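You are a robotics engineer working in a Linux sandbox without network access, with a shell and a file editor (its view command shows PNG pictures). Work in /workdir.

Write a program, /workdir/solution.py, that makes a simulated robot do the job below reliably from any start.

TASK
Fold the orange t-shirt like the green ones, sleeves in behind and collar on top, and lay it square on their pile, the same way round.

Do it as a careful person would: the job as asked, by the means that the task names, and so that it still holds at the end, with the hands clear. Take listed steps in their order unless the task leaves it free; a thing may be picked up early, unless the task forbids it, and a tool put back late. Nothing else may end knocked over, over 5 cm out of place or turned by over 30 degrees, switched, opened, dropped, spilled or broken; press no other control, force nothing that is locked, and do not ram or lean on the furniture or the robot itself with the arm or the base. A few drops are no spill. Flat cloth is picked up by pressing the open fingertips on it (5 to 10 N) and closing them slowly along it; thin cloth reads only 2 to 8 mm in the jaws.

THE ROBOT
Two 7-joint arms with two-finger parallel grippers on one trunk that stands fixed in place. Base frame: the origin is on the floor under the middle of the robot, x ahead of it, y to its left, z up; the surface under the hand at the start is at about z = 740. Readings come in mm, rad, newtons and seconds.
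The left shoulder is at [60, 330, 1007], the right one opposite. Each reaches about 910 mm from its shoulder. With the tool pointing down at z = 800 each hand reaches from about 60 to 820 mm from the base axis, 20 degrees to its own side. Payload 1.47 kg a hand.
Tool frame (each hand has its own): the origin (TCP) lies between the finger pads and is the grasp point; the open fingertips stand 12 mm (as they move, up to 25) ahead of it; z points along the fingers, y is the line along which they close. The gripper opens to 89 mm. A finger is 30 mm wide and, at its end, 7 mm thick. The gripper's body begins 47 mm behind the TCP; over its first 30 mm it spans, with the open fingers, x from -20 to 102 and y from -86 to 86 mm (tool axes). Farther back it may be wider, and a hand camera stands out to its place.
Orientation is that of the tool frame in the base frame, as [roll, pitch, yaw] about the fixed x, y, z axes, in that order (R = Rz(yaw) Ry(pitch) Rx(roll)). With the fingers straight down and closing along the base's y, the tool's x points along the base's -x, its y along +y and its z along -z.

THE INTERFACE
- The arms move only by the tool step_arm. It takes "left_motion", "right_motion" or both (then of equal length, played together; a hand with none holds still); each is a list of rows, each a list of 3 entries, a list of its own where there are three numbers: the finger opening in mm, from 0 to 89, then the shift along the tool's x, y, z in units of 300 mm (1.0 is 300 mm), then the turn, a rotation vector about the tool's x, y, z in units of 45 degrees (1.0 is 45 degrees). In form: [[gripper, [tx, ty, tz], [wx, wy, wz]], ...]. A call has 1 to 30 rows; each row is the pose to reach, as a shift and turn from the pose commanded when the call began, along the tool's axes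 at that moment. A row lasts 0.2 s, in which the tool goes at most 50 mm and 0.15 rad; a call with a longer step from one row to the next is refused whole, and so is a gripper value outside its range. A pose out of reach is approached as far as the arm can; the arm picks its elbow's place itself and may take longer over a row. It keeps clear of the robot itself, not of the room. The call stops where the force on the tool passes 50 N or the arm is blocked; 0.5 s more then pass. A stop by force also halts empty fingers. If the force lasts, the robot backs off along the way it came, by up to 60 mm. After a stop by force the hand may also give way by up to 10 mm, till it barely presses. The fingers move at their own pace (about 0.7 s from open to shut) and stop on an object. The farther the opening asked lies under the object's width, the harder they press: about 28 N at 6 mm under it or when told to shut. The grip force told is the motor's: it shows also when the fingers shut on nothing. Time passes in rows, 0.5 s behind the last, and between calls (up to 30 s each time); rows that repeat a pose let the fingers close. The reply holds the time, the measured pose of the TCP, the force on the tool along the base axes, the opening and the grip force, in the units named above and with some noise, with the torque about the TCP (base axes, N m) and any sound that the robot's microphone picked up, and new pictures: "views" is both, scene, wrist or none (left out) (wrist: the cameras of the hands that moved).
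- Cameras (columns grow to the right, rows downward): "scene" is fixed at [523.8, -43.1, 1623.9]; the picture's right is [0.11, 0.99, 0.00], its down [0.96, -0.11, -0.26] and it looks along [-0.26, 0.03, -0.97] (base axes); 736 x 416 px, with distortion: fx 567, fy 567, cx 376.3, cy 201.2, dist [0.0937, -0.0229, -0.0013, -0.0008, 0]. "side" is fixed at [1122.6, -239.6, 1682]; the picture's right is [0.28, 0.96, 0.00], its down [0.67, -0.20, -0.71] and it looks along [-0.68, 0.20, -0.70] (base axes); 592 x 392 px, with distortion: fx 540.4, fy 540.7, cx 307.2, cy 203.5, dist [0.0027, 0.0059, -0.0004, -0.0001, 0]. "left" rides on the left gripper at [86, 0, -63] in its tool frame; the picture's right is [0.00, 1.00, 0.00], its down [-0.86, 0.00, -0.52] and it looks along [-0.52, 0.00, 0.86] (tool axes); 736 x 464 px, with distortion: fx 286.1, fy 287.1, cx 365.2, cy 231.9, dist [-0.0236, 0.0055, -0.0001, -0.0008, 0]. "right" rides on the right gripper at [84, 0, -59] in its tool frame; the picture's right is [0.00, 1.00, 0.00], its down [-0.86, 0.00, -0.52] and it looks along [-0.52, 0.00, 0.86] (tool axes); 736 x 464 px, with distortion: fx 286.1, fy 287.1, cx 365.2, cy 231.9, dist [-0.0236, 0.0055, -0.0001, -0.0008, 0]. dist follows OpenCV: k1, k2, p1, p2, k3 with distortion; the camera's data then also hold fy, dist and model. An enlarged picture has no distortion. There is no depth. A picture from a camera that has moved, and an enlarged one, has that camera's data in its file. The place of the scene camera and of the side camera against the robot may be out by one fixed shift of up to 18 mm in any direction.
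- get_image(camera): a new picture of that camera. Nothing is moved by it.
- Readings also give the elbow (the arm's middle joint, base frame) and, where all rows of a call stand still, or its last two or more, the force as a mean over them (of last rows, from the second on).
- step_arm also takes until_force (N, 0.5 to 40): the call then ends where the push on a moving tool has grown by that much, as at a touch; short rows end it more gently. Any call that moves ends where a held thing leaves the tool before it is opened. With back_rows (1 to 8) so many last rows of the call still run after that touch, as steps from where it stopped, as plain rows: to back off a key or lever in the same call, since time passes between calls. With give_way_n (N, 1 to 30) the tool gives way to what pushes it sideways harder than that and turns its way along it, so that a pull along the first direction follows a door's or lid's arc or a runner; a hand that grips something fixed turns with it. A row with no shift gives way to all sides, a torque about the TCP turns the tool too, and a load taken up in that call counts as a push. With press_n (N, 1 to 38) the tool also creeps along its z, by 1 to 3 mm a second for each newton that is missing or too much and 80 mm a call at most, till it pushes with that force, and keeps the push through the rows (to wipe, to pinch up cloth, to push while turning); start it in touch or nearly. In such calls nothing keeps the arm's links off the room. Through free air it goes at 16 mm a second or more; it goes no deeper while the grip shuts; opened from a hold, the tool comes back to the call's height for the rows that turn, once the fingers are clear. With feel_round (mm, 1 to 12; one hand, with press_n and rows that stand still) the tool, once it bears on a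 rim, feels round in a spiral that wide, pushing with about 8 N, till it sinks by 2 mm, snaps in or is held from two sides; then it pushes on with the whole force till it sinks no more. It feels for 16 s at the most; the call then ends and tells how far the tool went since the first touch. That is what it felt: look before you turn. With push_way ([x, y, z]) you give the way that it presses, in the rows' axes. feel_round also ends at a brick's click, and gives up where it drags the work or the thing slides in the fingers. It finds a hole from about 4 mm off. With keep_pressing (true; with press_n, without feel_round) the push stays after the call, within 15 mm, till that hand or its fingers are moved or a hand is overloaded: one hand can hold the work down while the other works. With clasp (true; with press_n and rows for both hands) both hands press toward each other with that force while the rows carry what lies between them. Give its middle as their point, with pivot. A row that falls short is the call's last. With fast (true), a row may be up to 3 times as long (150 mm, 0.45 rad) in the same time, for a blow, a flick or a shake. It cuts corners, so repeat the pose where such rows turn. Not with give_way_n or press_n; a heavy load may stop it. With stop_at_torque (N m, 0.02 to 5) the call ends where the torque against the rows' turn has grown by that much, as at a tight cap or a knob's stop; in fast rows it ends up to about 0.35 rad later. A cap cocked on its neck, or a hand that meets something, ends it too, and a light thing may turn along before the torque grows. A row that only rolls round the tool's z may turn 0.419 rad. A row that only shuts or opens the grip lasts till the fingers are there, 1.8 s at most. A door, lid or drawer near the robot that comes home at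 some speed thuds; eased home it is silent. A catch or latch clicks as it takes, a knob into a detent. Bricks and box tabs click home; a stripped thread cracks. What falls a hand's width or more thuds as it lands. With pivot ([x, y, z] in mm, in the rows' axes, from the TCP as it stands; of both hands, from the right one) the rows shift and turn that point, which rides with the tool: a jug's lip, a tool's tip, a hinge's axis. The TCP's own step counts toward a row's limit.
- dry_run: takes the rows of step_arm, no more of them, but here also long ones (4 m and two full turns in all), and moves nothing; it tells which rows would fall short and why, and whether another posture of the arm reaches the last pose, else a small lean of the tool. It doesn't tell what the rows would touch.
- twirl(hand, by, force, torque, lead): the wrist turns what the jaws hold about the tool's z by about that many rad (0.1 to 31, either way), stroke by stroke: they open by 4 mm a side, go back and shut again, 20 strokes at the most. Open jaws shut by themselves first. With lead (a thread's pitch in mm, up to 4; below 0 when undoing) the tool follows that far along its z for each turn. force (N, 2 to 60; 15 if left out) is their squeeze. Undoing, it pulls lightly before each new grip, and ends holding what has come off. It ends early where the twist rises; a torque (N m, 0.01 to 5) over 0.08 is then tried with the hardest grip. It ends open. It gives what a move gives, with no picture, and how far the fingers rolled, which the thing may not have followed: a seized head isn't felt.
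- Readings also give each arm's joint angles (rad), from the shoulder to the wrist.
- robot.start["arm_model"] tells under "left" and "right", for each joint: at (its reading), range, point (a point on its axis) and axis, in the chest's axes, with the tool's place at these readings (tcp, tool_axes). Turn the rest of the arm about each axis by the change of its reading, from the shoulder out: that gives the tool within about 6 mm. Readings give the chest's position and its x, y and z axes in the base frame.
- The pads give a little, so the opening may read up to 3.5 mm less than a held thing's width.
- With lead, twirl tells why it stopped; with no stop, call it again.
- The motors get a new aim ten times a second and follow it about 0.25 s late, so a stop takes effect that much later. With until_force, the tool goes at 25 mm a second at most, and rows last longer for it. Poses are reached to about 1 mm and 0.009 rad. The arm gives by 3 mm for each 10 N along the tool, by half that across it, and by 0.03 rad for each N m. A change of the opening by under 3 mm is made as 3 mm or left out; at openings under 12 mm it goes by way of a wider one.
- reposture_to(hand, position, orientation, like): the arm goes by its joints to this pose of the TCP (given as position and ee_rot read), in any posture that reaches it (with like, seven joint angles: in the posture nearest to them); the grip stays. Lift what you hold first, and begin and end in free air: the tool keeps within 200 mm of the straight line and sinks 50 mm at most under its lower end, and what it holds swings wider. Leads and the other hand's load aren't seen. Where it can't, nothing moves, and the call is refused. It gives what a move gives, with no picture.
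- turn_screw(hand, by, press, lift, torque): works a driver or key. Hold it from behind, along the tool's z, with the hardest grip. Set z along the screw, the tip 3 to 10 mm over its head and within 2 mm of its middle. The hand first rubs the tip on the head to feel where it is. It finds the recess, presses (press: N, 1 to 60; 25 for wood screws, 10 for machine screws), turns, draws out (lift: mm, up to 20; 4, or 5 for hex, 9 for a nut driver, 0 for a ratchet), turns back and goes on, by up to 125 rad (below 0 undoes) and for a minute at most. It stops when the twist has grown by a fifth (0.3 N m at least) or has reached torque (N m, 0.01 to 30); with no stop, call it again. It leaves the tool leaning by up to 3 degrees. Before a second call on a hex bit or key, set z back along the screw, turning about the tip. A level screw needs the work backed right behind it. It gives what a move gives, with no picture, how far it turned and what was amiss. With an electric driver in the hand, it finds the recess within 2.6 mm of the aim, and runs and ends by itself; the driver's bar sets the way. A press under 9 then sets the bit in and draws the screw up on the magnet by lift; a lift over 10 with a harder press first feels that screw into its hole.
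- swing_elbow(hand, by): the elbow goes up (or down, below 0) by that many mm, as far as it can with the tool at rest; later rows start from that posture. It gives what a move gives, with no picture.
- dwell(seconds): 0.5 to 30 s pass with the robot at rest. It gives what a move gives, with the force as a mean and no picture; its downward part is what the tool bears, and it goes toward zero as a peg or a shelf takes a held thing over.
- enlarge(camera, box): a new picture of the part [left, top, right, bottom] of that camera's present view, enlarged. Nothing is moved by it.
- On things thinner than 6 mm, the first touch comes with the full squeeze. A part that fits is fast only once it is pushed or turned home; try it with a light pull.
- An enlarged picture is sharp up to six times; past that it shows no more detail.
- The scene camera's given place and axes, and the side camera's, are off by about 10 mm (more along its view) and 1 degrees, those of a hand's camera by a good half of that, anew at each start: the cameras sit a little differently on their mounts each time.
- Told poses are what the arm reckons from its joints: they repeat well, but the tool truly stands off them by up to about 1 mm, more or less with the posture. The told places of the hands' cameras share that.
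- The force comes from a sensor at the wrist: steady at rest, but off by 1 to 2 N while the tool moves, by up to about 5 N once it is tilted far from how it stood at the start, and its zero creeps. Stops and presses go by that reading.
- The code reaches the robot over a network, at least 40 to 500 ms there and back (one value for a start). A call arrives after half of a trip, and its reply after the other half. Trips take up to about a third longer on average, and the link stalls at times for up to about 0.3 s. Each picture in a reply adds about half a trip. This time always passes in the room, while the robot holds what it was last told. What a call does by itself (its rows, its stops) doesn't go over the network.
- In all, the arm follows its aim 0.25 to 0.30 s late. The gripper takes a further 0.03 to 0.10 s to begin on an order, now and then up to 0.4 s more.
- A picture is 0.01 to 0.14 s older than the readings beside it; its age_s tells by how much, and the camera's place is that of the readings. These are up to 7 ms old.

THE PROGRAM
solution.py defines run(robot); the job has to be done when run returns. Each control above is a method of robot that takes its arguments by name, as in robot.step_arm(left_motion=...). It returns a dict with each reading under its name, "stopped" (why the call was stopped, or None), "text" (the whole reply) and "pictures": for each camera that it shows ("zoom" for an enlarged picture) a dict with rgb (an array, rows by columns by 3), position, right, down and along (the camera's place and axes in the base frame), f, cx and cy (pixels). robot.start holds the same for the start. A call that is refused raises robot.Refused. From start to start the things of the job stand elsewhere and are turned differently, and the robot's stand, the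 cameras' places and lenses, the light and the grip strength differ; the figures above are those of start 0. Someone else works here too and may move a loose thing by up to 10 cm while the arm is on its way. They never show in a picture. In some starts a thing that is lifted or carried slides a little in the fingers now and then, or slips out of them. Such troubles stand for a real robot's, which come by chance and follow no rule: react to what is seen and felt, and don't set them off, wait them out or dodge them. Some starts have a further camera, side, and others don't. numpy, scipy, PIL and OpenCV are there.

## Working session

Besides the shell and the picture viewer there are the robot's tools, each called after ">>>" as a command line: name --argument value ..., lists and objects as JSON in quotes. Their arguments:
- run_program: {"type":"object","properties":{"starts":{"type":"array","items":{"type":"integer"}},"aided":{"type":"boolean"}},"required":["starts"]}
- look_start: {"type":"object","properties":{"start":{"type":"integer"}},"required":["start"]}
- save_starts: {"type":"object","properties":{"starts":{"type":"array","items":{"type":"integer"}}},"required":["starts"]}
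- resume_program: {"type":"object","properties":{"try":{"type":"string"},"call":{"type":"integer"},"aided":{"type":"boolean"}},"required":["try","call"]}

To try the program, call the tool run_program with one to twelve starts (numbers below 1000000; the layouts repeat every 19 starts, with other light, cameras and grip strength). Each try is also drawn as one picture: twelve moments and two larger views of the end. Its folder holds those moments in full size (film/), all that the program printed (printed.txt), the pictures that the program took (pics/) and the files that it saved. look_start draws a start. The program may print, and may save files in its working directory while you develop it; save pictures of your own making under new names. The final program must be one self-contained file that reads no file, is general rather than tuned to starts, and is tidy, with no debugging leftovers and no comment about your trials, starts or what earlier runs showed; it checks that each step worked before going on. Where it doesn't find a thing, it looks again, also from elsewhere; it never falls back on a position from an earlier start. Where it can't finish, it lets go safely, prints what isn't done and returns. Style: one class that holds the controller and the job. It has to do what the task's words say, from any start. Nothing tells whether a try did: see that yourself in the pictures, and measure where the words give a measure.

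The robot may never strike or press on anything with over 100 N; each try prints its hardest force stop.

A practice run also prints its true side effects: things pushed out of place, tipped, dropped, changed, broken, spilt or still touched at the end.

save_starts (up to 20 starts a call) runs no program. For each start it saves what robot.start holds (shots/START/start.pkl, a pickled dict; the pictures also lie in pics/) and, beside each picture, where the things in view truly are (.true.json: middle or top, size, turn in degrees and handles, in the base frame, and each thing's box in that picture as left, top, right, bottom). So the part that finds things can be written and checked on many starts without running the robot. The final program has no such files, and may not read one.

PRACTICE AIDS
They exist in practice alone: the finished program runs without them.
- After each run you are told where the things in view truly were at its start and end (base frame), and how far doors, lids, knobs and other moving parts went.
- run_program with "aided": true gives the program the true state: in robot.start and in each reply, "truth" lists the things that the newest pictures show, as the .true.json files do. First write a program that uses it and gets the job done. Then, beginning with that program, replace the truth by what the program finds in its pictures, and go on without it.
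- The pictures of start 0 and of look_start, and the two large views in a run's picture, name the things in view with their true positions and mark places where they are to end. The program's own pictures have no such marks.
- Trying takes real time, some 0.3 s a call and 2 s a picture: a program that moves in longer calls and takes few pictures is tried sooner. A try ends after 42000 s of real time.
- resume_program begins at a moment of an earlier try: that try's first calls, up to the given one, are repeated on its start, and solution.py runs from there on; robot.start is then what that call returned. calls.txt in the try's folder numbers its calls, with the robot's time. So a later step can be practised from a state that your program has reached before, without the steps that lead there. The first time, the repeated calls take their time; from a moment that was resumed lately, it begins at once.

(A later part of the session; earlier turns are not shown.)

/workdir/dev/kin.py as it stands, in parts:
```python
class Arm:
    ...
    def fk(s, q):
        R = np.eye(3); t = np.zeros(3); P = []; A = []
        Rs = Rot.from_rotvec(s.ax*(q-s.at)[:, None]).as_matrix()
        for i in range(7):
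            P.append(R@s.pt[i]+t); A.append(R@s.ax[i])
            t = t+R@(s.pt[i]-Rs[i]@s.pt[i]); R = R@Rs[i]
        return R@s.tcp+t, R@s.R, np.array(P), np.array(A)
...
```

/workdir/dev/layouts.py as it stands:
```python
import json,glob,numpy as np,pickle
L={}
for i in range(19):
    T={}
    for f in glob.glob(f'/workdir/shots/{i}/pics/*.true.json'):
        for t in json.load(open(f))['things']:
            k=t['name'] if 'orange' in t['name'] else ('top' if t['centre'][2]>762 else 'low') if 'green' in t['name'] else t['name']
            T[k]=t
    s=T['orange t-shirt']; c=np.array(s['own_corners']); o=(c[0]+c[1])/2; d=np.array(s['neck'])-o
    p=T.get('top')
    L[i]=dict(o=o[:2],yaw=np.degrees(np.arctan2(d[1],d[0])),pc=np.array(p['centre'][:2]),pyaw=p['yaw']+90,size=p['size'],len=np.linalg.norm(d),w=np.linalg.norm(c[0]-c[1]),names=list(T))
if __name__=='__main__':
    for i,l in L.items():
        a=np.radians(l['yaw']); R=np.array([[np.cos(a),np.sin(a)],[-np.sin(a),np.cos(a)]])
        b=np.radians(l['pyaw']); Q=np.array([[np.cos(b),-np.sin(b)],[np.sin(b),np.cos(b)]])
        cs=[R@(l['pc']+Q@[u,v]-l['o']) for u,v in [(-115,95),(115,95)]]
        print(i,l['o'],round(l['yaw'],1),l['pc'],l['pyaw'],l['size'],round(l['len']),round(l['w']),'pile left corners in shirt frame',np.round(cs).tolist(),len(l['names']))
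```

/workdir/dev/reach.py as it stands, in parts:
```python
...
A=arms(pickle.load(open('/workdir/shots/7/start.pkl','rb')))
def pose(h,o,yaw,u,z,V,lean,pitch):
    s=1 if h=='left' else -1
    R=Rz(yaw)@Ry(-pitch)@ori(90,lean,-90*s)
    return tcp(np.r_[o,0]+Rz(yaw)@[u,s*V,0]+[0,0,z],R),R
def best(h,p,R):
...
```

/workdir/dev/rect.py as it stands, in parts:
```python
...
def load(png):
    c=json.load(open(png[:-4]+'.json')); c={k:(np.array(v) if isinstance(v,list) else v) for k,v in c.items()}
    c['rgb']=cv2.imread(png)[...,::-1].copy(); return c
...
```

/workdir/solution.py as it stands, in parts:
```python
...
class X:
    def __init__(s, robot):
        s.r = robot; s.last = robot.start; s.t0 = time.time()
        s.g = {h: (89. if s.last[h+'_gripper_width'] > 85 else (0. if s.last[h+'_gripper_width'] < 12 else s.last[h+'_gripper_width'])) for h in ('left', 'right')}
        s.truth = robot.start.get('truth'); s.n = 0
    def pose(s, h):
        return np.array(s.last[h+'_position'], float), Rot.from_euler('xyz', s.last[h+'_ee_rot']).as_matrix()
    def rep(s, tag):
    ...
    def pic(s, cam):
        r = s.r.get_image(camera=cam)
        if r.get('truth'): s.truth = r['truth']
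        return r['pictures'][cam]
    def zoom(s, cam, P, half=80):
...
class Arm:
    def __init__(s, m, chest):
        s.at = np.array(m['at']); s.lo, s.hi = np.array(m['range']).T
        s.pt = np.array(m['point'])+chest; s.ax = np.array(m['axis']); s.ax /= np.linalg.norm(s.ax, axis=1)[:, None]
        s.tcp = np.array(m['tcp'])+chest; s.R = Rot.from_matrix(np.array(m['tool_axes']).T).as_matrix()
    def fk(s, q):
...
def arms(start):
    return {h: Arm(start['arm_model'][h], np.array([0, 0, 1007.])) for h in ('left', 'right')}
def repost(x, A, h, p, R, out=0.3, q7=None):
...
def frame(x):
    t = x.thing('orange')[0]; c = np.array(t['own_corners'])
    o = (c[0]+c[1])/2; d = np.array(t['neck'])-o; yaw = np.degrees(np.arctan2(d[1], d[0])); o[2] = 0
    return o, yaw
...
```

```bash
cd /workdir && grep -n -B4 -A6 "near the other" runs/*/printed.txt | cut -c1-300; grep -h "!!" runs/*/printed.txt | cut -c1-250 | sort | uniq -c; python3 - <<'E'
import json,glob
S=set()
for f in glob.glob('/workdir/shots/*/pics/*.true.json'):
    for t in json.load(open(f))['things']:
        S.add((t['name'],t.get('top_z'),str(t.get('foot_top_z')),t['centre'][2]))
print(S)
E
```

```text
runs/007_start7/printed.txt-27-     !! left hand out of reach, approached as far as the arm can: row 8 (row 8: the arm would meet the other arm; short by 10.0 mm and 0.017 rad)
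runs/007_start7/printed.txt-28-[open] t=89.2 real=436 stop=None
runs/007_start7/printed.txt-29-     left [303.3, -312.2, 860.7] F [0.2, 0.0, 0.3] w 24.3 gf 0.0 q [0.817, 0.782, 0.728, 1.59, -1.468, 1.031, 0.691] elb [195.0, 135.2, 1187.0]
runs/007_start7/printed.txt-30-     right [322.0, -463.6, 854.0] F [-0.3, -0.2, -0.2] w 24.3 gf 0.1 q [0.058, -0.693, -1.094, 2.916, 0.218, 0.637, 0.195] elb [-106.0, -386.0, 1248.2]
runs/007_start7/printed.txt:31:[away] t=89.9 real=447 stop=stopped in row 1 (left hand): the arm was blocked (arm near the other arm); the commanded pose is now the measured one
runs/007_start7/printed.txt-32-     left [303.6, -312.2, 860.7] F [0.2, 0.0, 0.1] w 24.3 gf 0.0 q [0.817, 0.78, 0.726, 1.59, -1.468, 1.031, 0.691] elb [195.0, 135.0, 1188.1]
runs/007_start7/printed.txt-33-     right [322.0, -463.5, 853.9] F [-0.5, -0.3, -0.1] w 24.3 gf 0.0 q [0.058, -0.693, -1.094, 2.918, 0.218, 0.637, 0.195] elb [-106.0, -386.0, 1248.2]
runs/007_start7/printed.txt-34-     !! stops so far: 1
runs/007_start7/printed.txt:35:     !! stopped in row 1 (left hand): the arm was blocked (arm near the other arm); the commanded pose is now the measured one
runs/007_start7/printed.txt-36-[{'name': 'orange t-shirt', 'centre': [402.0, -369.0, 796.0], 'corners': [[307.0, -286.0, 818.0], [333.0, -476.0, 830.0], [509.0, -471.0, 794.0], [467.0, -241.0, 792.0]], 'top_z': 839.0, 'own_corners': [[467.0, -283.0, 793.0], [505.0, -427.0, 766.0], [452.0, -353.0, 79
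runs/007_start7/printed.txt-37-[clear] t=94.3 real=474 stop=None
runs/007_start7/printed.txt-38-     left [449.8, 199.6, 998.3] F [0.0, 0.4, 0.1] w 50.4 gf 0.1 q [-0.161, -0.239, 0.442, 2.176, 0.113, 1.185, -1.344] elb [40.0, 304.1, 1302.9]
runs/007_start7/printed.txt-39-     right [329.4, -375.7, 1000.7] F [0.4, -0.3, -0.3] w 88.7 gf 0.0 q [-0.22, -0.724, 0.038, 2.557, 0.03, 1.304, 1.374] elb [-91.0, -293.9, 1261.0]
runs/007_start7/printed.txt-40-     !! stops so far: 1
runs/007_start7/printed.txt-41-[{'name': 'orange t-shirt', 'centre': [400.0, -370.0, 793.0], 'corners': [[290.0, -288.0, 802.0], [317.0, -483.0, 805.0], [508.0, -472.0, 796.0], [467.0, -241.0, 793.0]], 'top_z': 817.0, 'own_corners': [[467.0, -283.0, 793.0], [505.0, -428.0, 767.0], [452.0, -353.0, 79
      1      !! left hand out of reach, approached as far as the arm can: row 8 (row 8: the arm would meet the other arm; short by 10.0 mm and 0.017 rad)
      1      !! right hand out of reach, approached as far as the arm can: row 1 (row 1: joint 1 at its end (1 is at the shoulder); short by 18.0 mm and 0.0 rad)
      1      !! right hand out of reach, approached as far as the arm can: row 6 (row 6: joint 1 at its end (1 is at the shoulder); short by 27.0 mm and 0.017 rad)
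      1      !! stopped in row 1 (left hand): the arm was blocked (arm near the other arm); the commanded pose is now the measured one
      2      !! stops so far: 1
{('orange t-shirt', 751.0, 'None', 742.0), ('folded green t-shirt', None, '[761.0, 782.0]', 771.0), ('orange t-shirt', 748.0, 'None', 742.0), ('orange t-shirt', 749.0, 'None', 742.0), ('folded green t-shirt', None, '[738.0, 762.0]', 750.0)}
```

```bash
cd /workdir && cat > dev/clear.py <<'E'
exec(open('/workdir/dev/reach.py').read().split("if __name__")[0])
import re,glob
NAMES=['base','upper','fore','wrist','hand']
def links(h,q):
    p,R,P,Ax=A[h].fk(np.array(q))
    pts=[P[0]-[0,0,267],P[0],P[3],P[4],P[6],p-47*R[:,2]]
    return np.array([np.linspace(a,b,25) for a,b in zip(pts,pts[1:])])
def clear(ql,qr):
    a,b=links('left',ql),links('right',qr)
    d=np.linalg.norm(a[:,None,:,None]-b[None,:,None,:],axis=-1).min((2,3))
    return d
if __name__=='__main__':
  for f in sorted(glob.glob('/workdir/runs/*/printed.txt')):
    t=open(f).read()
    for m in re.finditer(r'\[(\w+)\] t=.*\n.*left.* q (\[.*?\]).*\n.*right.* q (\[.*?\])',t):
        d=clear(eval(m[2]),eval(m[3])); d2=d.copy(); d2[4,4]=999
        i,j=np.unravel_index(d2.argmin(),d.shape)
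        if d.min()<200: print(f[14:17],m[1],'hands',round(d[4,4]),NAMES[i],NAMES[j],round(d2.min()))
E
python3 dev/clear.py
```

```text
007 above hands 180 wrist hand 234
007 pinch hands 173 wrist hand 229
007 lift hands 184 hand wrist 238
007 carry hands 187 hand wrist 241
007 half hands 184 wrist base 220
007 lay hands 185 wrist base 156
007 open hands 185 wrist base 157
007 away hands 185 wrist base 158
008 above hands 149 hand wrist 219
008 pinch hands 138 hand wrist 209
008 lift hands 149 hand wrist 220
008 carry hands 151 hand wrist 222
008 lay hands 151 hand base 195
008 open hands 153 hand base 196
009 above hands 164 wrist hand 227
009 pinch hands 158 wrist hand 222
009 lift hands 169 hand wrist 231
009 carry hands 166 hand wrist 229
009 lay hands 166 wrist base 163
009 open hands 165 wrist base 163
009 away hands 226 hand base 196
010 above hands 161 wrist hand 209
010 pinch hands 155 wrist hand 204
010 lift hands 164 wrist hand 212
010 carry hands 164 wrist hand 213
010 lay hands 161 wrist base 158
010 open hands 162 wrist base 159
010 away hands 222 hand base 192
```

```bash
cd /workdir && cat > dev/st2.py <<'E'
exec(open('/workdir/dev/clear.py').read().split("if __name__")[0])
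for i,l in L.items():
    s=f"{i:2d} "
    for (u,z,ll,pl,lr,pr) in [(-98,806,32,0,32,0),(-98,806,32,10,32,10),(-98,806,32,20,32,20),(0,915,32,30,32,25),(110,1020,32,45,32,40),(110,1020,38,55,32,40)]:
        e,q,d=best('left',*pose('left',l['pc'],l['pyaw'],u,z,58,ll,pl))
        e2,q2,d2=best('right',*pose('right',l['pc'],l['pyaw'],u,z,58,lr,pr))
        c=clear(q,q2)
        s+=f"| {e:2.0f} {q[3]:.2f} {e2:3.0f} {q2[3]:.2f} c{c[:,:2].min():3.0f} "
    print(s)
E
python3 dev/st2.py
```

```text
Traceback (most recent call last):
  File "/workdir/dev/st2.py", line 1, in <module>
    exec(open('/workdir/dev/clear.py').read().split("if __name__")[0])
    ~~~~^^^^^^^^^^^^^^^^^^^^^^^^^^^^^^^^^^^^^^^^^^^^^^^^^^^^^^^^^^^^^^
  File "<string>", line 1
    exec(open('/workdir/dev/reach.py').read().split("
                                                    ^
SyntaxError: unterminated string literal (detected at line 1)
```

```bash
cd /workdir && sed -i '1s/.*/from reach import */' dev/clear.py dev/st2.py && sed -i '1s/.*/from clear import */' dev/st2.py && python3 dev/st2.py
```

```text
 0 |  0 1.48   0 2.48 c186 |  0 1.51   0 2.55 c161 |  0 1.50   0 2.59 c137 |  0 1.39   0 2.39 c210 |  0 1.15   0 2.18 c280 |  0 1.26   0 2.18 c281 
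 1 |  0 1.68   0 2.81 c319 |  0 1.82   0 2.93 c310 |  0 1.94   0 3.03 c301 |  0 1.67   0 2.72 c365 |  0 1.24   0 2.43 c413 |  0 1.38   0 2.43 c406 
 2 |  0 1.49   0 2.37 c202 |  0 1.48   0 2.43 c177 |  0 1.45   0 2.48 c152 |  0 1.40   0 2.28 c222 |  0 1.23   0 2.07 c287 |  0 1.36   0 2.07 c287 
 3 |  0 1.45   0 2.70 c296 |  0 1.60   0 2.80 c287 |  0 1.72   0 2.89 c276 |  0 1.42   0 2.61 c333 |  0 0.84   0 2.33 c375 |  0 1.07   0 2.33 c378 
 4 |  0 1.57   0 2.68 c274 |  0 1.70   0 2.78 c264 |  0 1.79   0 2.87 c252 |  0 1.54   0 2.60 c317 |  0 1.10   0 2.33 c373 |  0 1.27   0 2.33 c378 
 5 |  0 1.55   0 2.65 c313 |  0 1.69   0 2.76 c303 |  0 1.80   0 2.85 c293 |  0 1.53   0 2.56 c353 |  0 1.06   0 2.28 c400 |  0 1.24   0 2.28 c402 
 6 |  0 1.40   0 2.40 c207 |  0 1.43   0 2.47 c184 |  0 1.42   0 2.52 c160 |  0 1.31   0 2.31 c230 |  0 1.05   0 2.09 c293 |  0 1.18   0 2.09 c298 
 7 |  0 1.82   0 2.54 c216 |  0 1.80   0 2.62 c197 |  0 1.74   0 2.68 c173 |  0 1.71   0 2.46 c245 |  0 1.55   0 2.23 c322 |  0 1.62   0 2.23 c317 
 8 |  0 1.54   0 2.86 c349 |  0 1.71   0 2.98 c341 |  0 1.85   0 3.08 c333 |  0 1.54   0 2.76 c387 |  0 0.98   0 2.46 c425 |  0 1.15   0 2.46 c417 
 9 |  0 1.79   0 2.87 c330 |  0 1.92   0 2.99 c322 |  0 2.05   0 3.10 c314 |  0 1.79   0 2.78 c379 |  0 1.39   0 2.48 c429 |  0 1.52   0 2.48 c421 
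10 |  0 1.66   0 2.60 c188 |  0 1.69   0 2.67 c170 |  0 1.66   0 2.72 c147 |  0 1.56   0 2.51 c219 |  0 1.32   0 2.29 c297 |  0 1.39   0 2.29 c293 
11 |  0 1.52   0 2.87 c298 |  0 1.69   0 2.99 c289 |  0 1.82   0 3.09 c281 |  0 1.51   0 2.78 c341 |  0 0.96   0 2.49 c383 |  0 1.15   0 2.49 c375 
12 |  0 2.20   0 3.07 c305 |  0 2.31  50 3.13 c298 |  0 2.43 185 3.13 c291 |  0 2.24   0 2.96 c354 |  0 1.96   0 2.65 c432 |  0 2.06   0 2.65 c427 
13 |  0 1.51   0 2.03 c345 |  0 1.54   0 2.14 c329 |  0 1.51   0 2.23 c305 |  0 1.42   0 1.96 c355 |  0 1.19   0 1.68 c394 |  0 1.30   0 1.68 c400 
14 |  0 1.85   0 2.81 c278 |  0 1.96   0 2.91 c269 |  0 2.05   0 3.01 c260 |  0 1.83   0 2.72 c329 |  0 1.50   0 2.44 c402 |  0 1.64   0 2.44 c373 
15 |  0 1.31   0 2.09 c189 |  0 1.21   0 2.14 c164 |  0 1.09   0 2.17 c134 |  0 1.24   0 2.01 c179 |  0 1.28   0 1.82 c229 |  0 1.42   0 1.82 c225 
16 |  0 1.91   0 2.72 c225 |  0 1.96   0 2.80 c215 |  0 1.87   0 2.87 c201 |  0 1.81   0 2.62 c269 |  0 1.58   0 2.38 c348 |  0 1.59   0 2.38 c343 
17 |  0 1.66   0 2.44 c214 |  0 1.64   0 2.51 c188 |  0 1.60   0 2.57 c164 |  0 1.56   0 2.36 c236 |  0 1.40   0 2.13 c308 |  0 1.49   0 2.13 c305 
18 |  0 1.81   0 2.75 c268 |  0 1.91   0 2.85 c258 |  0 1.98   0 2.94 c248 |  0 1.77   0 2.66 c316 |  0 1.45   0 2.39 c390 |  0 1.61   0 2.39 c379 
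```

```bash
cd /workdir && cat > dev/col.py <<'E'
import cv2,numpy as np,glob,sys
def masks(rgb):
    im=rgb.astype(np.float32)+4
    hsv=cv2.cvtColor(rgb,cv2.COLOR_RGB2HSV)
    grey=(hsv[...,1]<70)&(hsv[...,2]>90)&(hsv[...,2]<250)
    w=np.median(im[grey],0); im=cv2.GaussianBlur(im*(w.mean()/w),(0,0),0.8)
    r,g,b=np.moveaxis(im,-1,0); s=r+g+b
    return (r-np.maximum(g,b*1.0))/s, (g-np.maximum(r,b*0.9))/s, w
if __name__=='__main__':
  out=[]
  for i in (0,1,5,8,10,17):
    for c in ('right','scene'):
        rgb=cv2.imread(f'shots/{i}/pics/000_{c}.png')[...,::-1].copy()
        o,g,w=masks(rgb); print(i,c,w,np.percentile(o[o>0.12],[5,50,95]).round(2),np.percentile(g[g>0.06],[5,50,95]).round(2))
        v=np.stack([0*o,np.clip(g/0.2,0,1),np.clip(o/0.3,0,1)],-1)*255
        v=v.astype('u1'); 
        for m,col in ((o>0.12,(255,255,255)),(g>0.07,(255,255,0))):
            cv2.drawContours(v,cv2.findContours(m.astype('u1'),0,1)[0],-1,col,1)
        out.append(cv2.resize(v,(480,300),interpolation=cv2.INTER_AREA))
  cv2.imwrite('viz/a.png',np.vstack([np.hstack(out[k:k+4]) for k in range(0,12,4)]))
E
python3 dev/col.py
```

```text
0 right [183. 187. 183.] [0.2  0.22 0.24] [0.07 0.12 0.14]
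0 scene [184. 188. 187.] [0.19 0.22 0.25] [0.11 0.12 0.17]
1 right [174. 188. 186.] [0.2  0.23 0.25] [0.1  0.12 0.13]
1 scene [176. 176. 166.] [0.18 0.23 0.26] [0.09 0.13 0.2 ]
5 right [178. 185. 182.] [0.18 0.21 0.23] [0.09 0.1  0.12]
5 scene [196. 197. 198.] [0.19 0.22 0.24] [0.1  0.12 0.16]
8 right [203. 195. 188.] [0.18 0.22 0.24] [0.1  0.13 0.15]
8 scene [189. 190. 178.] [0.18 0.22 0.25] [0.1  0.12 0.19]
10 right [218. 218. 210.] [0.16 0.2  0.22] [0.1  0.11 0.17]
10 scene [190. 195. 196.] [0.16 0.21 0.24] [0.11 0.12 0.19]
17 right [186. 207. 203.] [0.2  0.22 0.24] [0.09 0.11 0.15]
17 scene [192. 182. 174.] [0.21 0.24 0.26] [0.11 0.13 0.16]
```

View /workdir/viz/a.png

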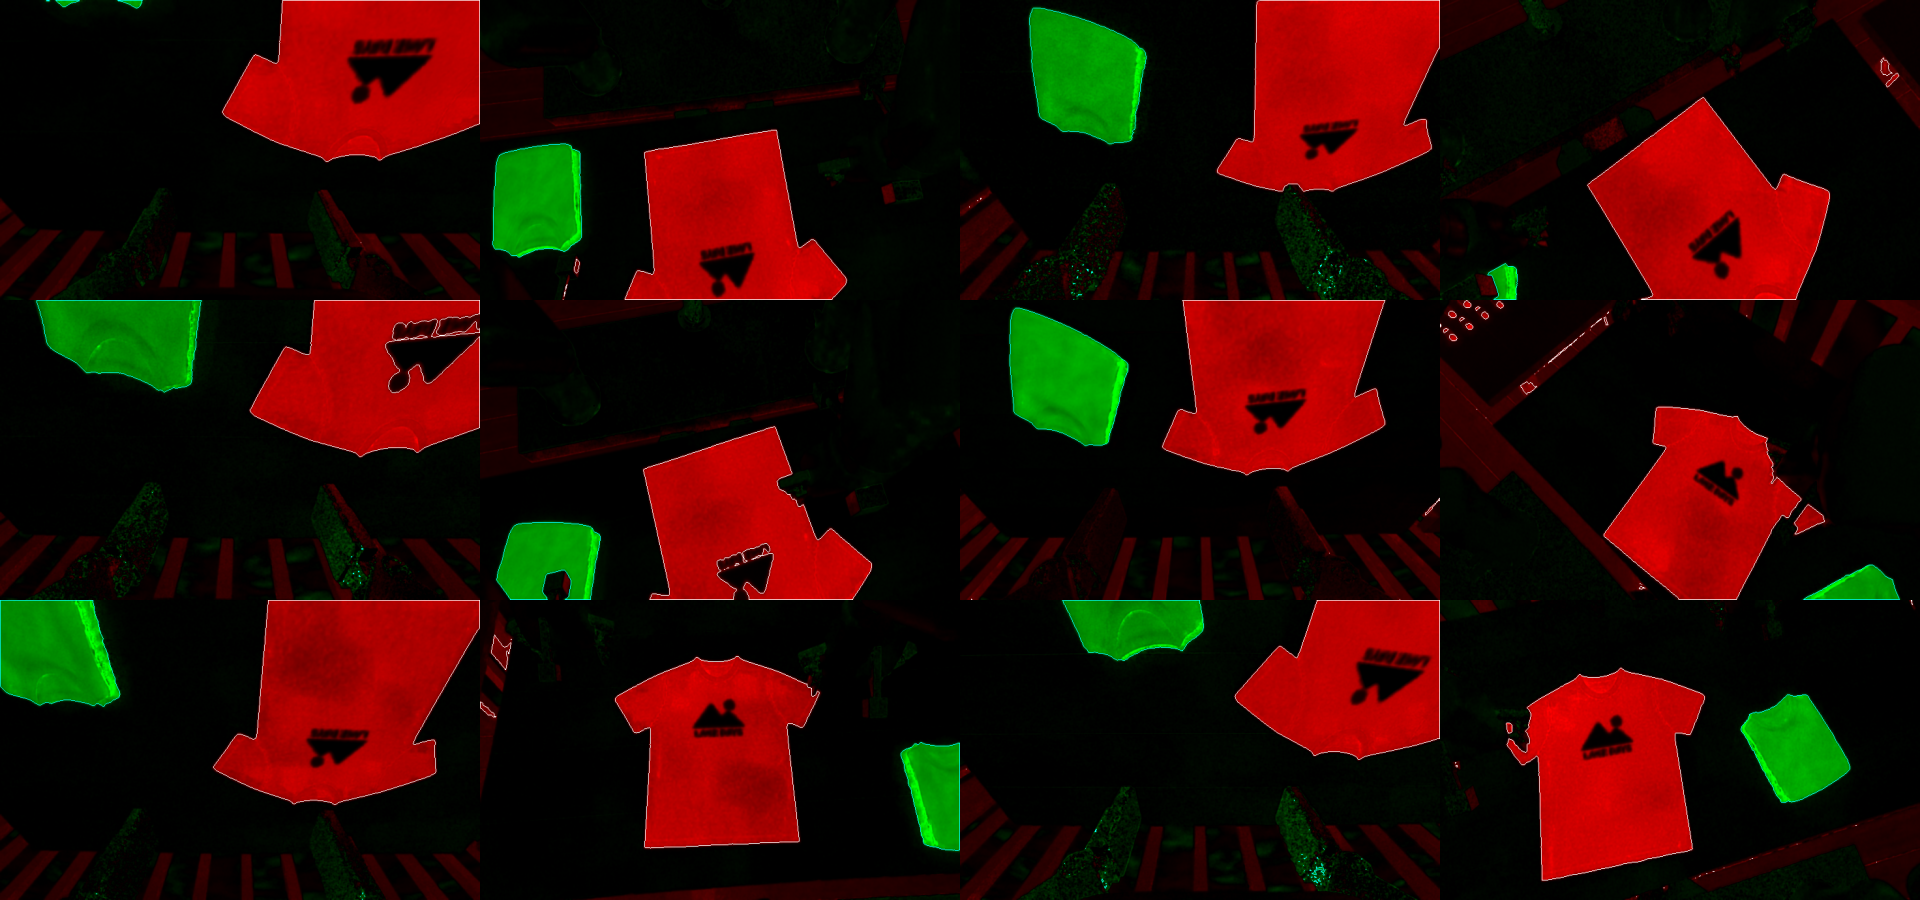

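```bash
cd /workdir && mkdir -p old && cp solution.py old/exp010.py && cat > dev/main.py <<'E'
"""Fold the orange t-shirt like the green ones and lay it on their pile.

The shirt lies face up. Each side is pinched along its fold line, lifted until it hangs
and laid down over itself, which tucks side and sleeve in behind. The strip that is left
is pinched across its middle, so that it hangs in half, and is laid on the pile from the
collar end to the fold.

Lengths are in mm and angles in degrees. A frame is (x, y, heading) on the table; in it,
u runs from a garment's near edge toward its collar and v to the left.
"""
import cv2
import numpy as np
from scipy.optimize import least_squares
from scipy.spatial import cKDTree
from scipy.spatial.transform import Rotation

TABLE = 740.0
TIP = 25.0                      # shut fingertips ahead of the TCP
DOWN = np.diag([-1.0, 1.0, -1.0])
BASE = np.zeros(3)
SIDE = {'left': 1, 'right': -1}


def turn(axis, degrees):
    return Rotation.from_euler(axis, degrees, degrees=True).as_matrix()


def to_base(frame, points):
    return np.asarray(points, float) @ turn('z', frame[2])[:2, :2].T + frame[:2]


def to_frame(frame, points):
    return (np.asarray(points, float) - frame[:2]) @ turn('z', frame[2])[:2, :2]


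def shifted(frame, u=0.0, v=0.0, heading=0.0):
    return np.r_[to_base(frame, [u, v]), frame[2] + heading]


def hand_pose(frame, u, v, z, spin, lean=0.0, pitch=0.0):
    """The TCP's pose with the fingertips at (u, v, z), leaning toward +v, pitched toward +u."""
    axes = turn('z', frame[2]) @ turn('y', -pitch) @ turn('x', lean) @ turn('z', spin) @ DOWN
    return np.r_[to_base(frame, [u, v]), z] - TIP * axes[:, 2], axes


class ShirtFolder:
    CLOTH = TABLE + 4           # height of the flat shirt's outline
    STRIP = TABLE + 8           # height of the outline once the sides are folded
    SHOULDER_INSET = 8.0        # the fold lines lie this far inside the pile's width ...
    HEM_INSET = -1.0            # ... more so at the shoulders, which spread while they hang
    FOLD_LOSS = 18.0            # length that the cross fold's bend takes up
    GRIP_LEAN = 18.0
    CARRY_LEAN = 32.0
    GRIP_INSET = 34.0
    GRIP_OPENING = 44.0

    def __init__(self, robot):
        self.robot = robot
        self.state = robot.start
        self.arms = robot.start['arm_model']
        self.chest = np.array(robot.start['chest position'], float)
        self.opening = {hand: 89.0 for hand in SIDE}
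        self.mount = np.zeros(6)        # correction of the right camera: turn (rad), shift
        self.pile_top = TABLE + 40

    # ------------------------------------------------------------------ kinematics

    def forward(self, hand, joints):
        """The TCP's place and axes, and each joint's point and axis."""
        arm = self.arms[hand]
        points = np.array(arm['point']) + self.chest
        axes = np.array(arm['axis'])
        turns = Rotation.from_rotvec(axes * (joints - arm['at'])[:, None]).as_matrix()
        rot, shift = np.eye(3), np.zeros(3)
        for i in range(7):
            point = rot @ points[i] + shift
            axes[i] = rot @ axes[i]
            rot = rot @ turns[i]
            shift = point - rot @ points[i]
            points[i] = point
        tool = rot @ np.array(arm['tool_axes']).T
        return rot @ (arm['tcp'] + self.chest) + shift, tool, points, axes

    def posture(self, hand, pose):
        """Elbow-up joint angles for a pose, and by how much they miss it."""
        place, tool = pose
        low, high = np.array(self.arms[hand]['range']).T
        shoulder = self.arms[hand]['point'][0] + self.chest
        bearing = -SIDE[hand] * np.arctan2(place[1] - shoulder[1], place[0] - shoulder[0])
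        seed = np.array([bearing - 0.3, 0.4, 0.3, 1.9, 0.0, 1.0, 0.0])
        pull = 0.3 * np.array([1, 0.1, 1, 0, 0.3, 0, 0])
        joints = seed.copy()
        for step in range(40):
            tcp, rot, points, axes = self.forward(hand, joints)
            error = np.r_[(place - tcp) / 300, Rotation.from_matrix(tool @ rot.T).as_rotvec()]
            jacobian = np.vstack([np.cross(axes, tcp - points).T / 300, axes.T])
            inverse = jacobian.T @ np.linalg.inv(jacobian @ jacobian.T + 1e-3 * np.eye(6))
            change = inverse @ error
            if step < 30:
                change += (np.eye(7) - inverse @ jacobian) @ (pull * (seed - joints))
            joints += change * 0.3 / max(0.3, np.abs(change).max())
            joints[6] = (joints[6] + np.pi) % (2 * np.pi) - np.pi
            joints[:6] = np.clip(joints, low + 0.03, high - 0.03)[:6]
        return joints, 300 * np.linalg.norm(error)

    def strain(self, hand, pose):
        """0 for a pose well within reach and clear of the other arm's base, else more."""
        joints, miss = self.posture(hand, pose)
        wrist = self.forward(hand, joints)[2][[4, 6]]
        other = self.arms['left' if hand == 'right' else 'right']['point'][0] + self.chest
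        gap = np.linalg.norm(wrist[:, :2] - other[:2], axis=1).min()
        bend = max(0.0, 0.95 - joints[3], joints[3] - 2.95)
        return max(0.0, miss - 2) + 50 * bend + max(0.0, 180 - gap)

    def easiest(self, hand, options, poses):
        """The first option whose poses are all easy to reach, else the least strained."""
        strains = []
        for option in options:
            strains.append(sum(self.strain(hand, pose) for pose in poses(option)))
            if strains[-1] == 0:
                break
        return options[int(np.argmin(strains))]

    # ---------------------------------------------------------------------- motion

    def pose(self, hand):
        return (np.array(self.state[hand + '_position'], float),
                Rotation.from_euler('xyz', self.state[hand + '_ee_rot']).as_matrix())

    def play(self, paths, **options):
        """Run (place, axes, opening) rows for one or both hands; False if cut short."""
        for first in range(0, len(next(iter(paths.values()))), 30):
            motions = {}
            for hand, path in paths.items():
                place, axes = self.pose(hand)
                motions[hand + '_motion'] = [
                    [float(opening), (axes.T @ (p - place) / 300).tolist(),
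                     (Rotation.from_matrix(axes.T @ r).as_rotvec() / (np.pi / 4)).tolist()]
                    for p, r, opening in path[first:first + 30]]
                self.opening[hand] = motions[hand + '_motion'][-1][0]
            self.state = self.robot.step_arm(**motions, **options)
            misses = [np.linalg.norm(self.pose(hand)[0] - path[first:first + 30][-1][0])
                      for hand, path in paths.items()]
            if self.state['stopped'] or (max(misses) > 8 and 'press_n' not in options):
                return False
        return True

    def move(self, routes, opening=None, step=40.0, **options):
        """Take the hands through their lists of poses together, in straight lines."""
        paths = {hand: [] for hand in routes}
        last = {hand: self.pose(hand) for hand in routes}
        for goals in zip(*routes.values()):
            legs = {hand: (goal[0] - last[hand][0], Rotation.from_matrix(last[hand][1].T @ goal[1]))
                    for hand, goal in zip(routes, goals)}
            rows = int(np.ceil(max(max(np.linalg.norm(shift) / step, rot.magnitude() / 0.12, 1)
                                   for shift, rot in legs.values())))
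            for hand, (shift, rot) in legs.items():
                place, axes = last[hand]
                width = self.opening[hand] if opening is None else opening
                paths[hand] += [(place + shift * f, axes @ Rotation.from_rotvec(rot.as_rotvec() * f).as_matrix(), width)
                                for f in np.arange(1, rows + 1) / rows]
            last = dict(zip(routes, goals))
        return self.play(paths, **options)

    def set_opening(self, hands, opening):
        self.play({hand: [(*self.pose(hand), opening)] for hand in hands})

    def travel(self, hand, pose):
        """Bring an empty hand to a pose in free air, with the elbow up."""
        try:
            self.state = self.robot.reposture_to(
                hand=hand, position=pose[0].tolist(), like=self.posture(hand, pose)[0].tolist(),
                orientation=Rotation.from_matrix(pose[1]).as_euler('xyz').tolist())
        except self.robot.Refused:
            self.move({hand: [pose]})
        return np.linalg.norm(self.pose(hand)[0] - pose[0]) < 10

    def park(self, hand):
        self.travel(hand, hand_pose(BASE, 400, 430 * SIDE[hand], TABLE + 280, 135))

    def pinch(self, opening):
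        """Press both hands' open fingertips on the cloth and shut them slowly along it."""
        widths = [opening] * 4 + list(np.arange(opening - 4.5, 12, -4.5)) + [0.0, 0.0]
        self.play({hand: [(*self.pose(hand), width) for width in widths] for hand in SIDE}, press_n=7)

    def holds(self, least=1.5):
        return all(least < self.state[hand + '_gripper_width'] < 20 for hand in SIDE)

    # ---------------------------------------------------------------------- seeing

    @staticmethod
    def colour_mask(rgb, colour):
        hsv = cv2.cvtColor(rgb, cv2.COLOR_RGB2HSV)
        grey = (hsv[..., 1] < 70) & (hsv[..., 2] > 90) & (hsv[..., 2] < 250)
        white = np.median(rgb[grey], axis=0) if grey.mean() > 0.05 else np.ones(3)
        image = cv2.GaussianBlur((rgb * (white.mean() / white)).astype(np.float32), (0, 0), 0.8)
        red, green, blue = np.moveaxis(image, -1, 0)
        total = red + green + blue + 30
        if colour == 'orange':
            mask = (red - np.maximum(green, blue)) / total > 0.11
        else:
            mask = (green - np.maximum(red, 0.9 * blue)) / total > 0.06
            if mask.any():      # the lit top of the pile, without its dark sides
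                mask &= green > 0.55 * np.percentile(green[mask], 70)
        return cv2.morphologyEx(mask.astype(np.uint8), cv2.MORPH_OPEN, np.ones((3, 3), np.uint8))

    def blind_spots(self, picture, hand):
        """Where an edge says nothing of the cloth: the picture's rim and the hand's fingers."""
        blind = np.ones(picture['rgb'].shape[:2], np.uint8)
        blind[4:-4, 4:-4] = 0
        if hand in SIDE:
            place, axes = self.pose(hand)
            half = self.state[hand + '_gripper_width'] / 2
            view = np.array([picture[key] for key in ('right', 'down', 'along')])
            for side in (1, -1):
                corners = np.array([[x, side * y, z] for x in (-22, 22)
                                    for z, outer in ((TIP + 4, 16), (-30, 45)) for y in (half - 8, half + outer)])
                seen = (corners @ axes.T + place - picture['position']) @ view.T
                pixels = seen[:, :2] / seen[:, 2:] * picture['f'] + [picture['cx'], picture['cy']]
                cv2.fillConvexPoly(blind, cv2.convexHull(pixels.astype(np.int32)), 1)
        return blind > 0

    def on_plane(self, view, z, mount=None):
        """Where a view's rays meet the height z."""
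        mount = (self.mount if view['camera'] == 'right' else np.zeros(6)) if mount is None else mount
        rays = view['rays'] @ (view['axes'] @ Rotation.from_rotvec(mount[:3]).as_matrix()).T
        eye = view['eye'] + view['axes'] @ mount[3:]
        return eye[:2] + rays[:, :2] * ((z - eye[2]) / np.minimum(rays[:, 2:], -1e-3))

    def edges(self, camera, colour, picture=None):
        """A view: the rays to the outline of that colour's cloth on the table."""
        picture = picture or self.robot.get_image(camera=camera)['pictures'][camera]
        lens = np.array([[picture['f'], 0, picture['cx']], [0, picture.get('fy', picture['f']), picture['cy']], [0, 0, 1]])
        view = {'camera': camera, 'eye': np.array(picture['position'], float),
                'axes': np.array([picture[key] for key in ('right', 'down', 'along')], float).T}
        blind = self.blind_spots(picture, camera)
        mask = self.colour_mask(picture['rgb'], colour)
        found, hidden = [np.zeros((0, 3))], 0
        for contour in cv2.findContours(mask, cv2.RETR_EXTERNAL, cv2.CHAIN_APPROX_NONE)[0]:
            if cv2.contourArea(contour) < 1000:
                continue
            flat = cv2.undistortPoints(contour.astype(np.float32), lens, np.array(picture.get('dist', np.zeros(5)), float))
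            rays = np.c_[flat[:, 0], np.ones(len(flat))]
            x, y = np.median(self.on_plane({**view, 'rays': rays}, TABLE), axis=0)
            if 120 < x < 900 and abs(y) < 750:
                clear = ~blind[contour[:, 0, 1], contour[:, 0, 0]]
                found.append(rays[clear])
                hidden += np.sum(~clear)
        return {**view, 'rays': np.vstack(found), 'hidden': hidden}

    def look(self, colour, spot, spin, height=450.0):
        """Hold the right camera straight over a spot and return its view."""
        def over(rise):
            axes = turn('z', spin) @ turn('y', 15) @ DOWN
            return np.r_[spot, TABLE + rise] - axes @ [85, 0, -60], axes
        rise = self.easiest('right', np.arange(height, 260, -40), lambda rise: [over(rise)])
        self.travel('right', over(rise))
        return self.edges('right', colour)

    @staticmethod
    def gaps(tree, points):
        """How far points lie from the outline in the tree, measured across it."""
        near = tree.data[tree.query(points, k=8)[1]]
        middle = near.mean(axis=1)
        spread = near - middle[:, None]
        normal = np.linalg.eigh(spread.transpose(0, 2, 1) @ spread)[1][:, :, 0]
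        return np.abs(np.sum((points - middle) * normal, axis=1)), np.linalg.norm(points - near[:, 0], axis=1)

    def calibrate(self, views):
        """Correct the right camera's mount so that its views of the flat shirt agree."""
        spread = np.array([0.007] * 3 + [4.0] * 3)

        def disagreement(scaled):
            outlines = [self.on_plane(view, self.CLOTH, scaled * spread) for view in views]
            trees = [cKDTree(outline) for outline in outlines]
            return np.concatenate([np.minimum(tree.query(outline[::6])[0], 25) for tree, own in zip(trees, outlines)
                                   for outline in outlines if outline is not own])
        fit = least_squares(lambda scaled: np.r_[disagreement(scaled), 3 * scaled], np.zeros(6),
                            loss='cauchy', f_scale=4, diff_step=None, max_nfev=40)
        self.mount = fit.x * spread
        return np.median(disagreement(fit.x))
E
cat > dev/t1.py <<'E'

import pickle, time
def run(robot):
    s = ShirtFolder(robot)
    t0 = time.time(); log = []
    orig = robot.get_image
    class R:
        def __getattr__(self, k): return getattr(robot, k)
        def get_image(self, **kw):
            r = orig(**kw); log.append(r); return r
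    s.robot = R()
    views = [s.edges(c, 'orange', p) for c, p in robot.start['pictures'].items()]
    P = np.vstack([s.on_plane(v, s.CLOTH) for v in views if v['camera'] in ('scene', 'left', 'right')])
    c = (np.percentile(P, 2, axis=0) + np.percentile(P, 98, axis=0)) / 2
    G = np.vstack([s.on_plane(s.edges(cam, 'green', p), 782) for cam, p in robot.start['pictures'].items()])
    g = np.median(G, axis=0) if len(G) else np.array([400, -400.])
    print('centre', c, g)
    s.park('left'); print(s.state['text'])
    for col, spot, spin, h in (('orange', c, 180, 450), ('orange', c, -90, 450), ('orange', c, 90, 370), ('orange', c+[0, -60], -135, 520), ('green', g, -90, 370), ('green', g, 180, 370)):
        v = s.look(col, spot, spin, h)
        print(col, spin, s.state['clock'], round(time.time() - t0), s.state['right_position'], s.state['right_joint angles'], len(v['rays']), v['hidden'], s.state['stopped'])
    pickle.dump({'start': robot.start, 'log': log}, open('log.pkl', 'wb'))
E
cat dev/main.py dev/t1.py > solution.py; python3 - <<'E'
import sys; sys.path.insert(0,'/workdir')
import pickle,time,numpy as np
import solution as S
class R: start=pickle.load(open('/workdir/shots/7/start.pkl','rb'))
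s=S.ShirtFolder(R)
t=time.time(); print(s.posture('right',S.hand_pose(S.BASE,400,-430,1020,135)),time.time()-t)
print(s.posture('left',S.hand_pose(S.BASE,400,430,1020,135)))
for c,p in R.start['pictures'].items():
    v=s.edges(c,'orange',p); P=s.on_plane(v,744); print(c,len(P),v['hidden'],P.min(0),P.max(0))
E
```

```text
(array([-0.60040632, -0.44058309,  0.25574592,  2.22691036,  0.11103077,
        1.34401109,  0.39229671]), np.float64(6.238386375228589e-13)) 0.00818490982055664
(array([-0.59986831, -0.44083386,  0.2557223 ,  2.22682796,  0.11102505,
        1.34422588, -1.1780707 ]), np.float64(2.1884697024403714e-13))
scene 993 0 [ 238.28915857 -206.24346677] [700.14147788 311.3861693 ]
right 751 539 [ 300.82333574 -223.96147593] [672.08341829 300.88850322]
left 519 427 [ 438.31316426 -144.94304092] [684.34339216 300.39458174]
side 643 251 [ 214.93013619 -226.16415936] [671.74097929 250.53965701]
```

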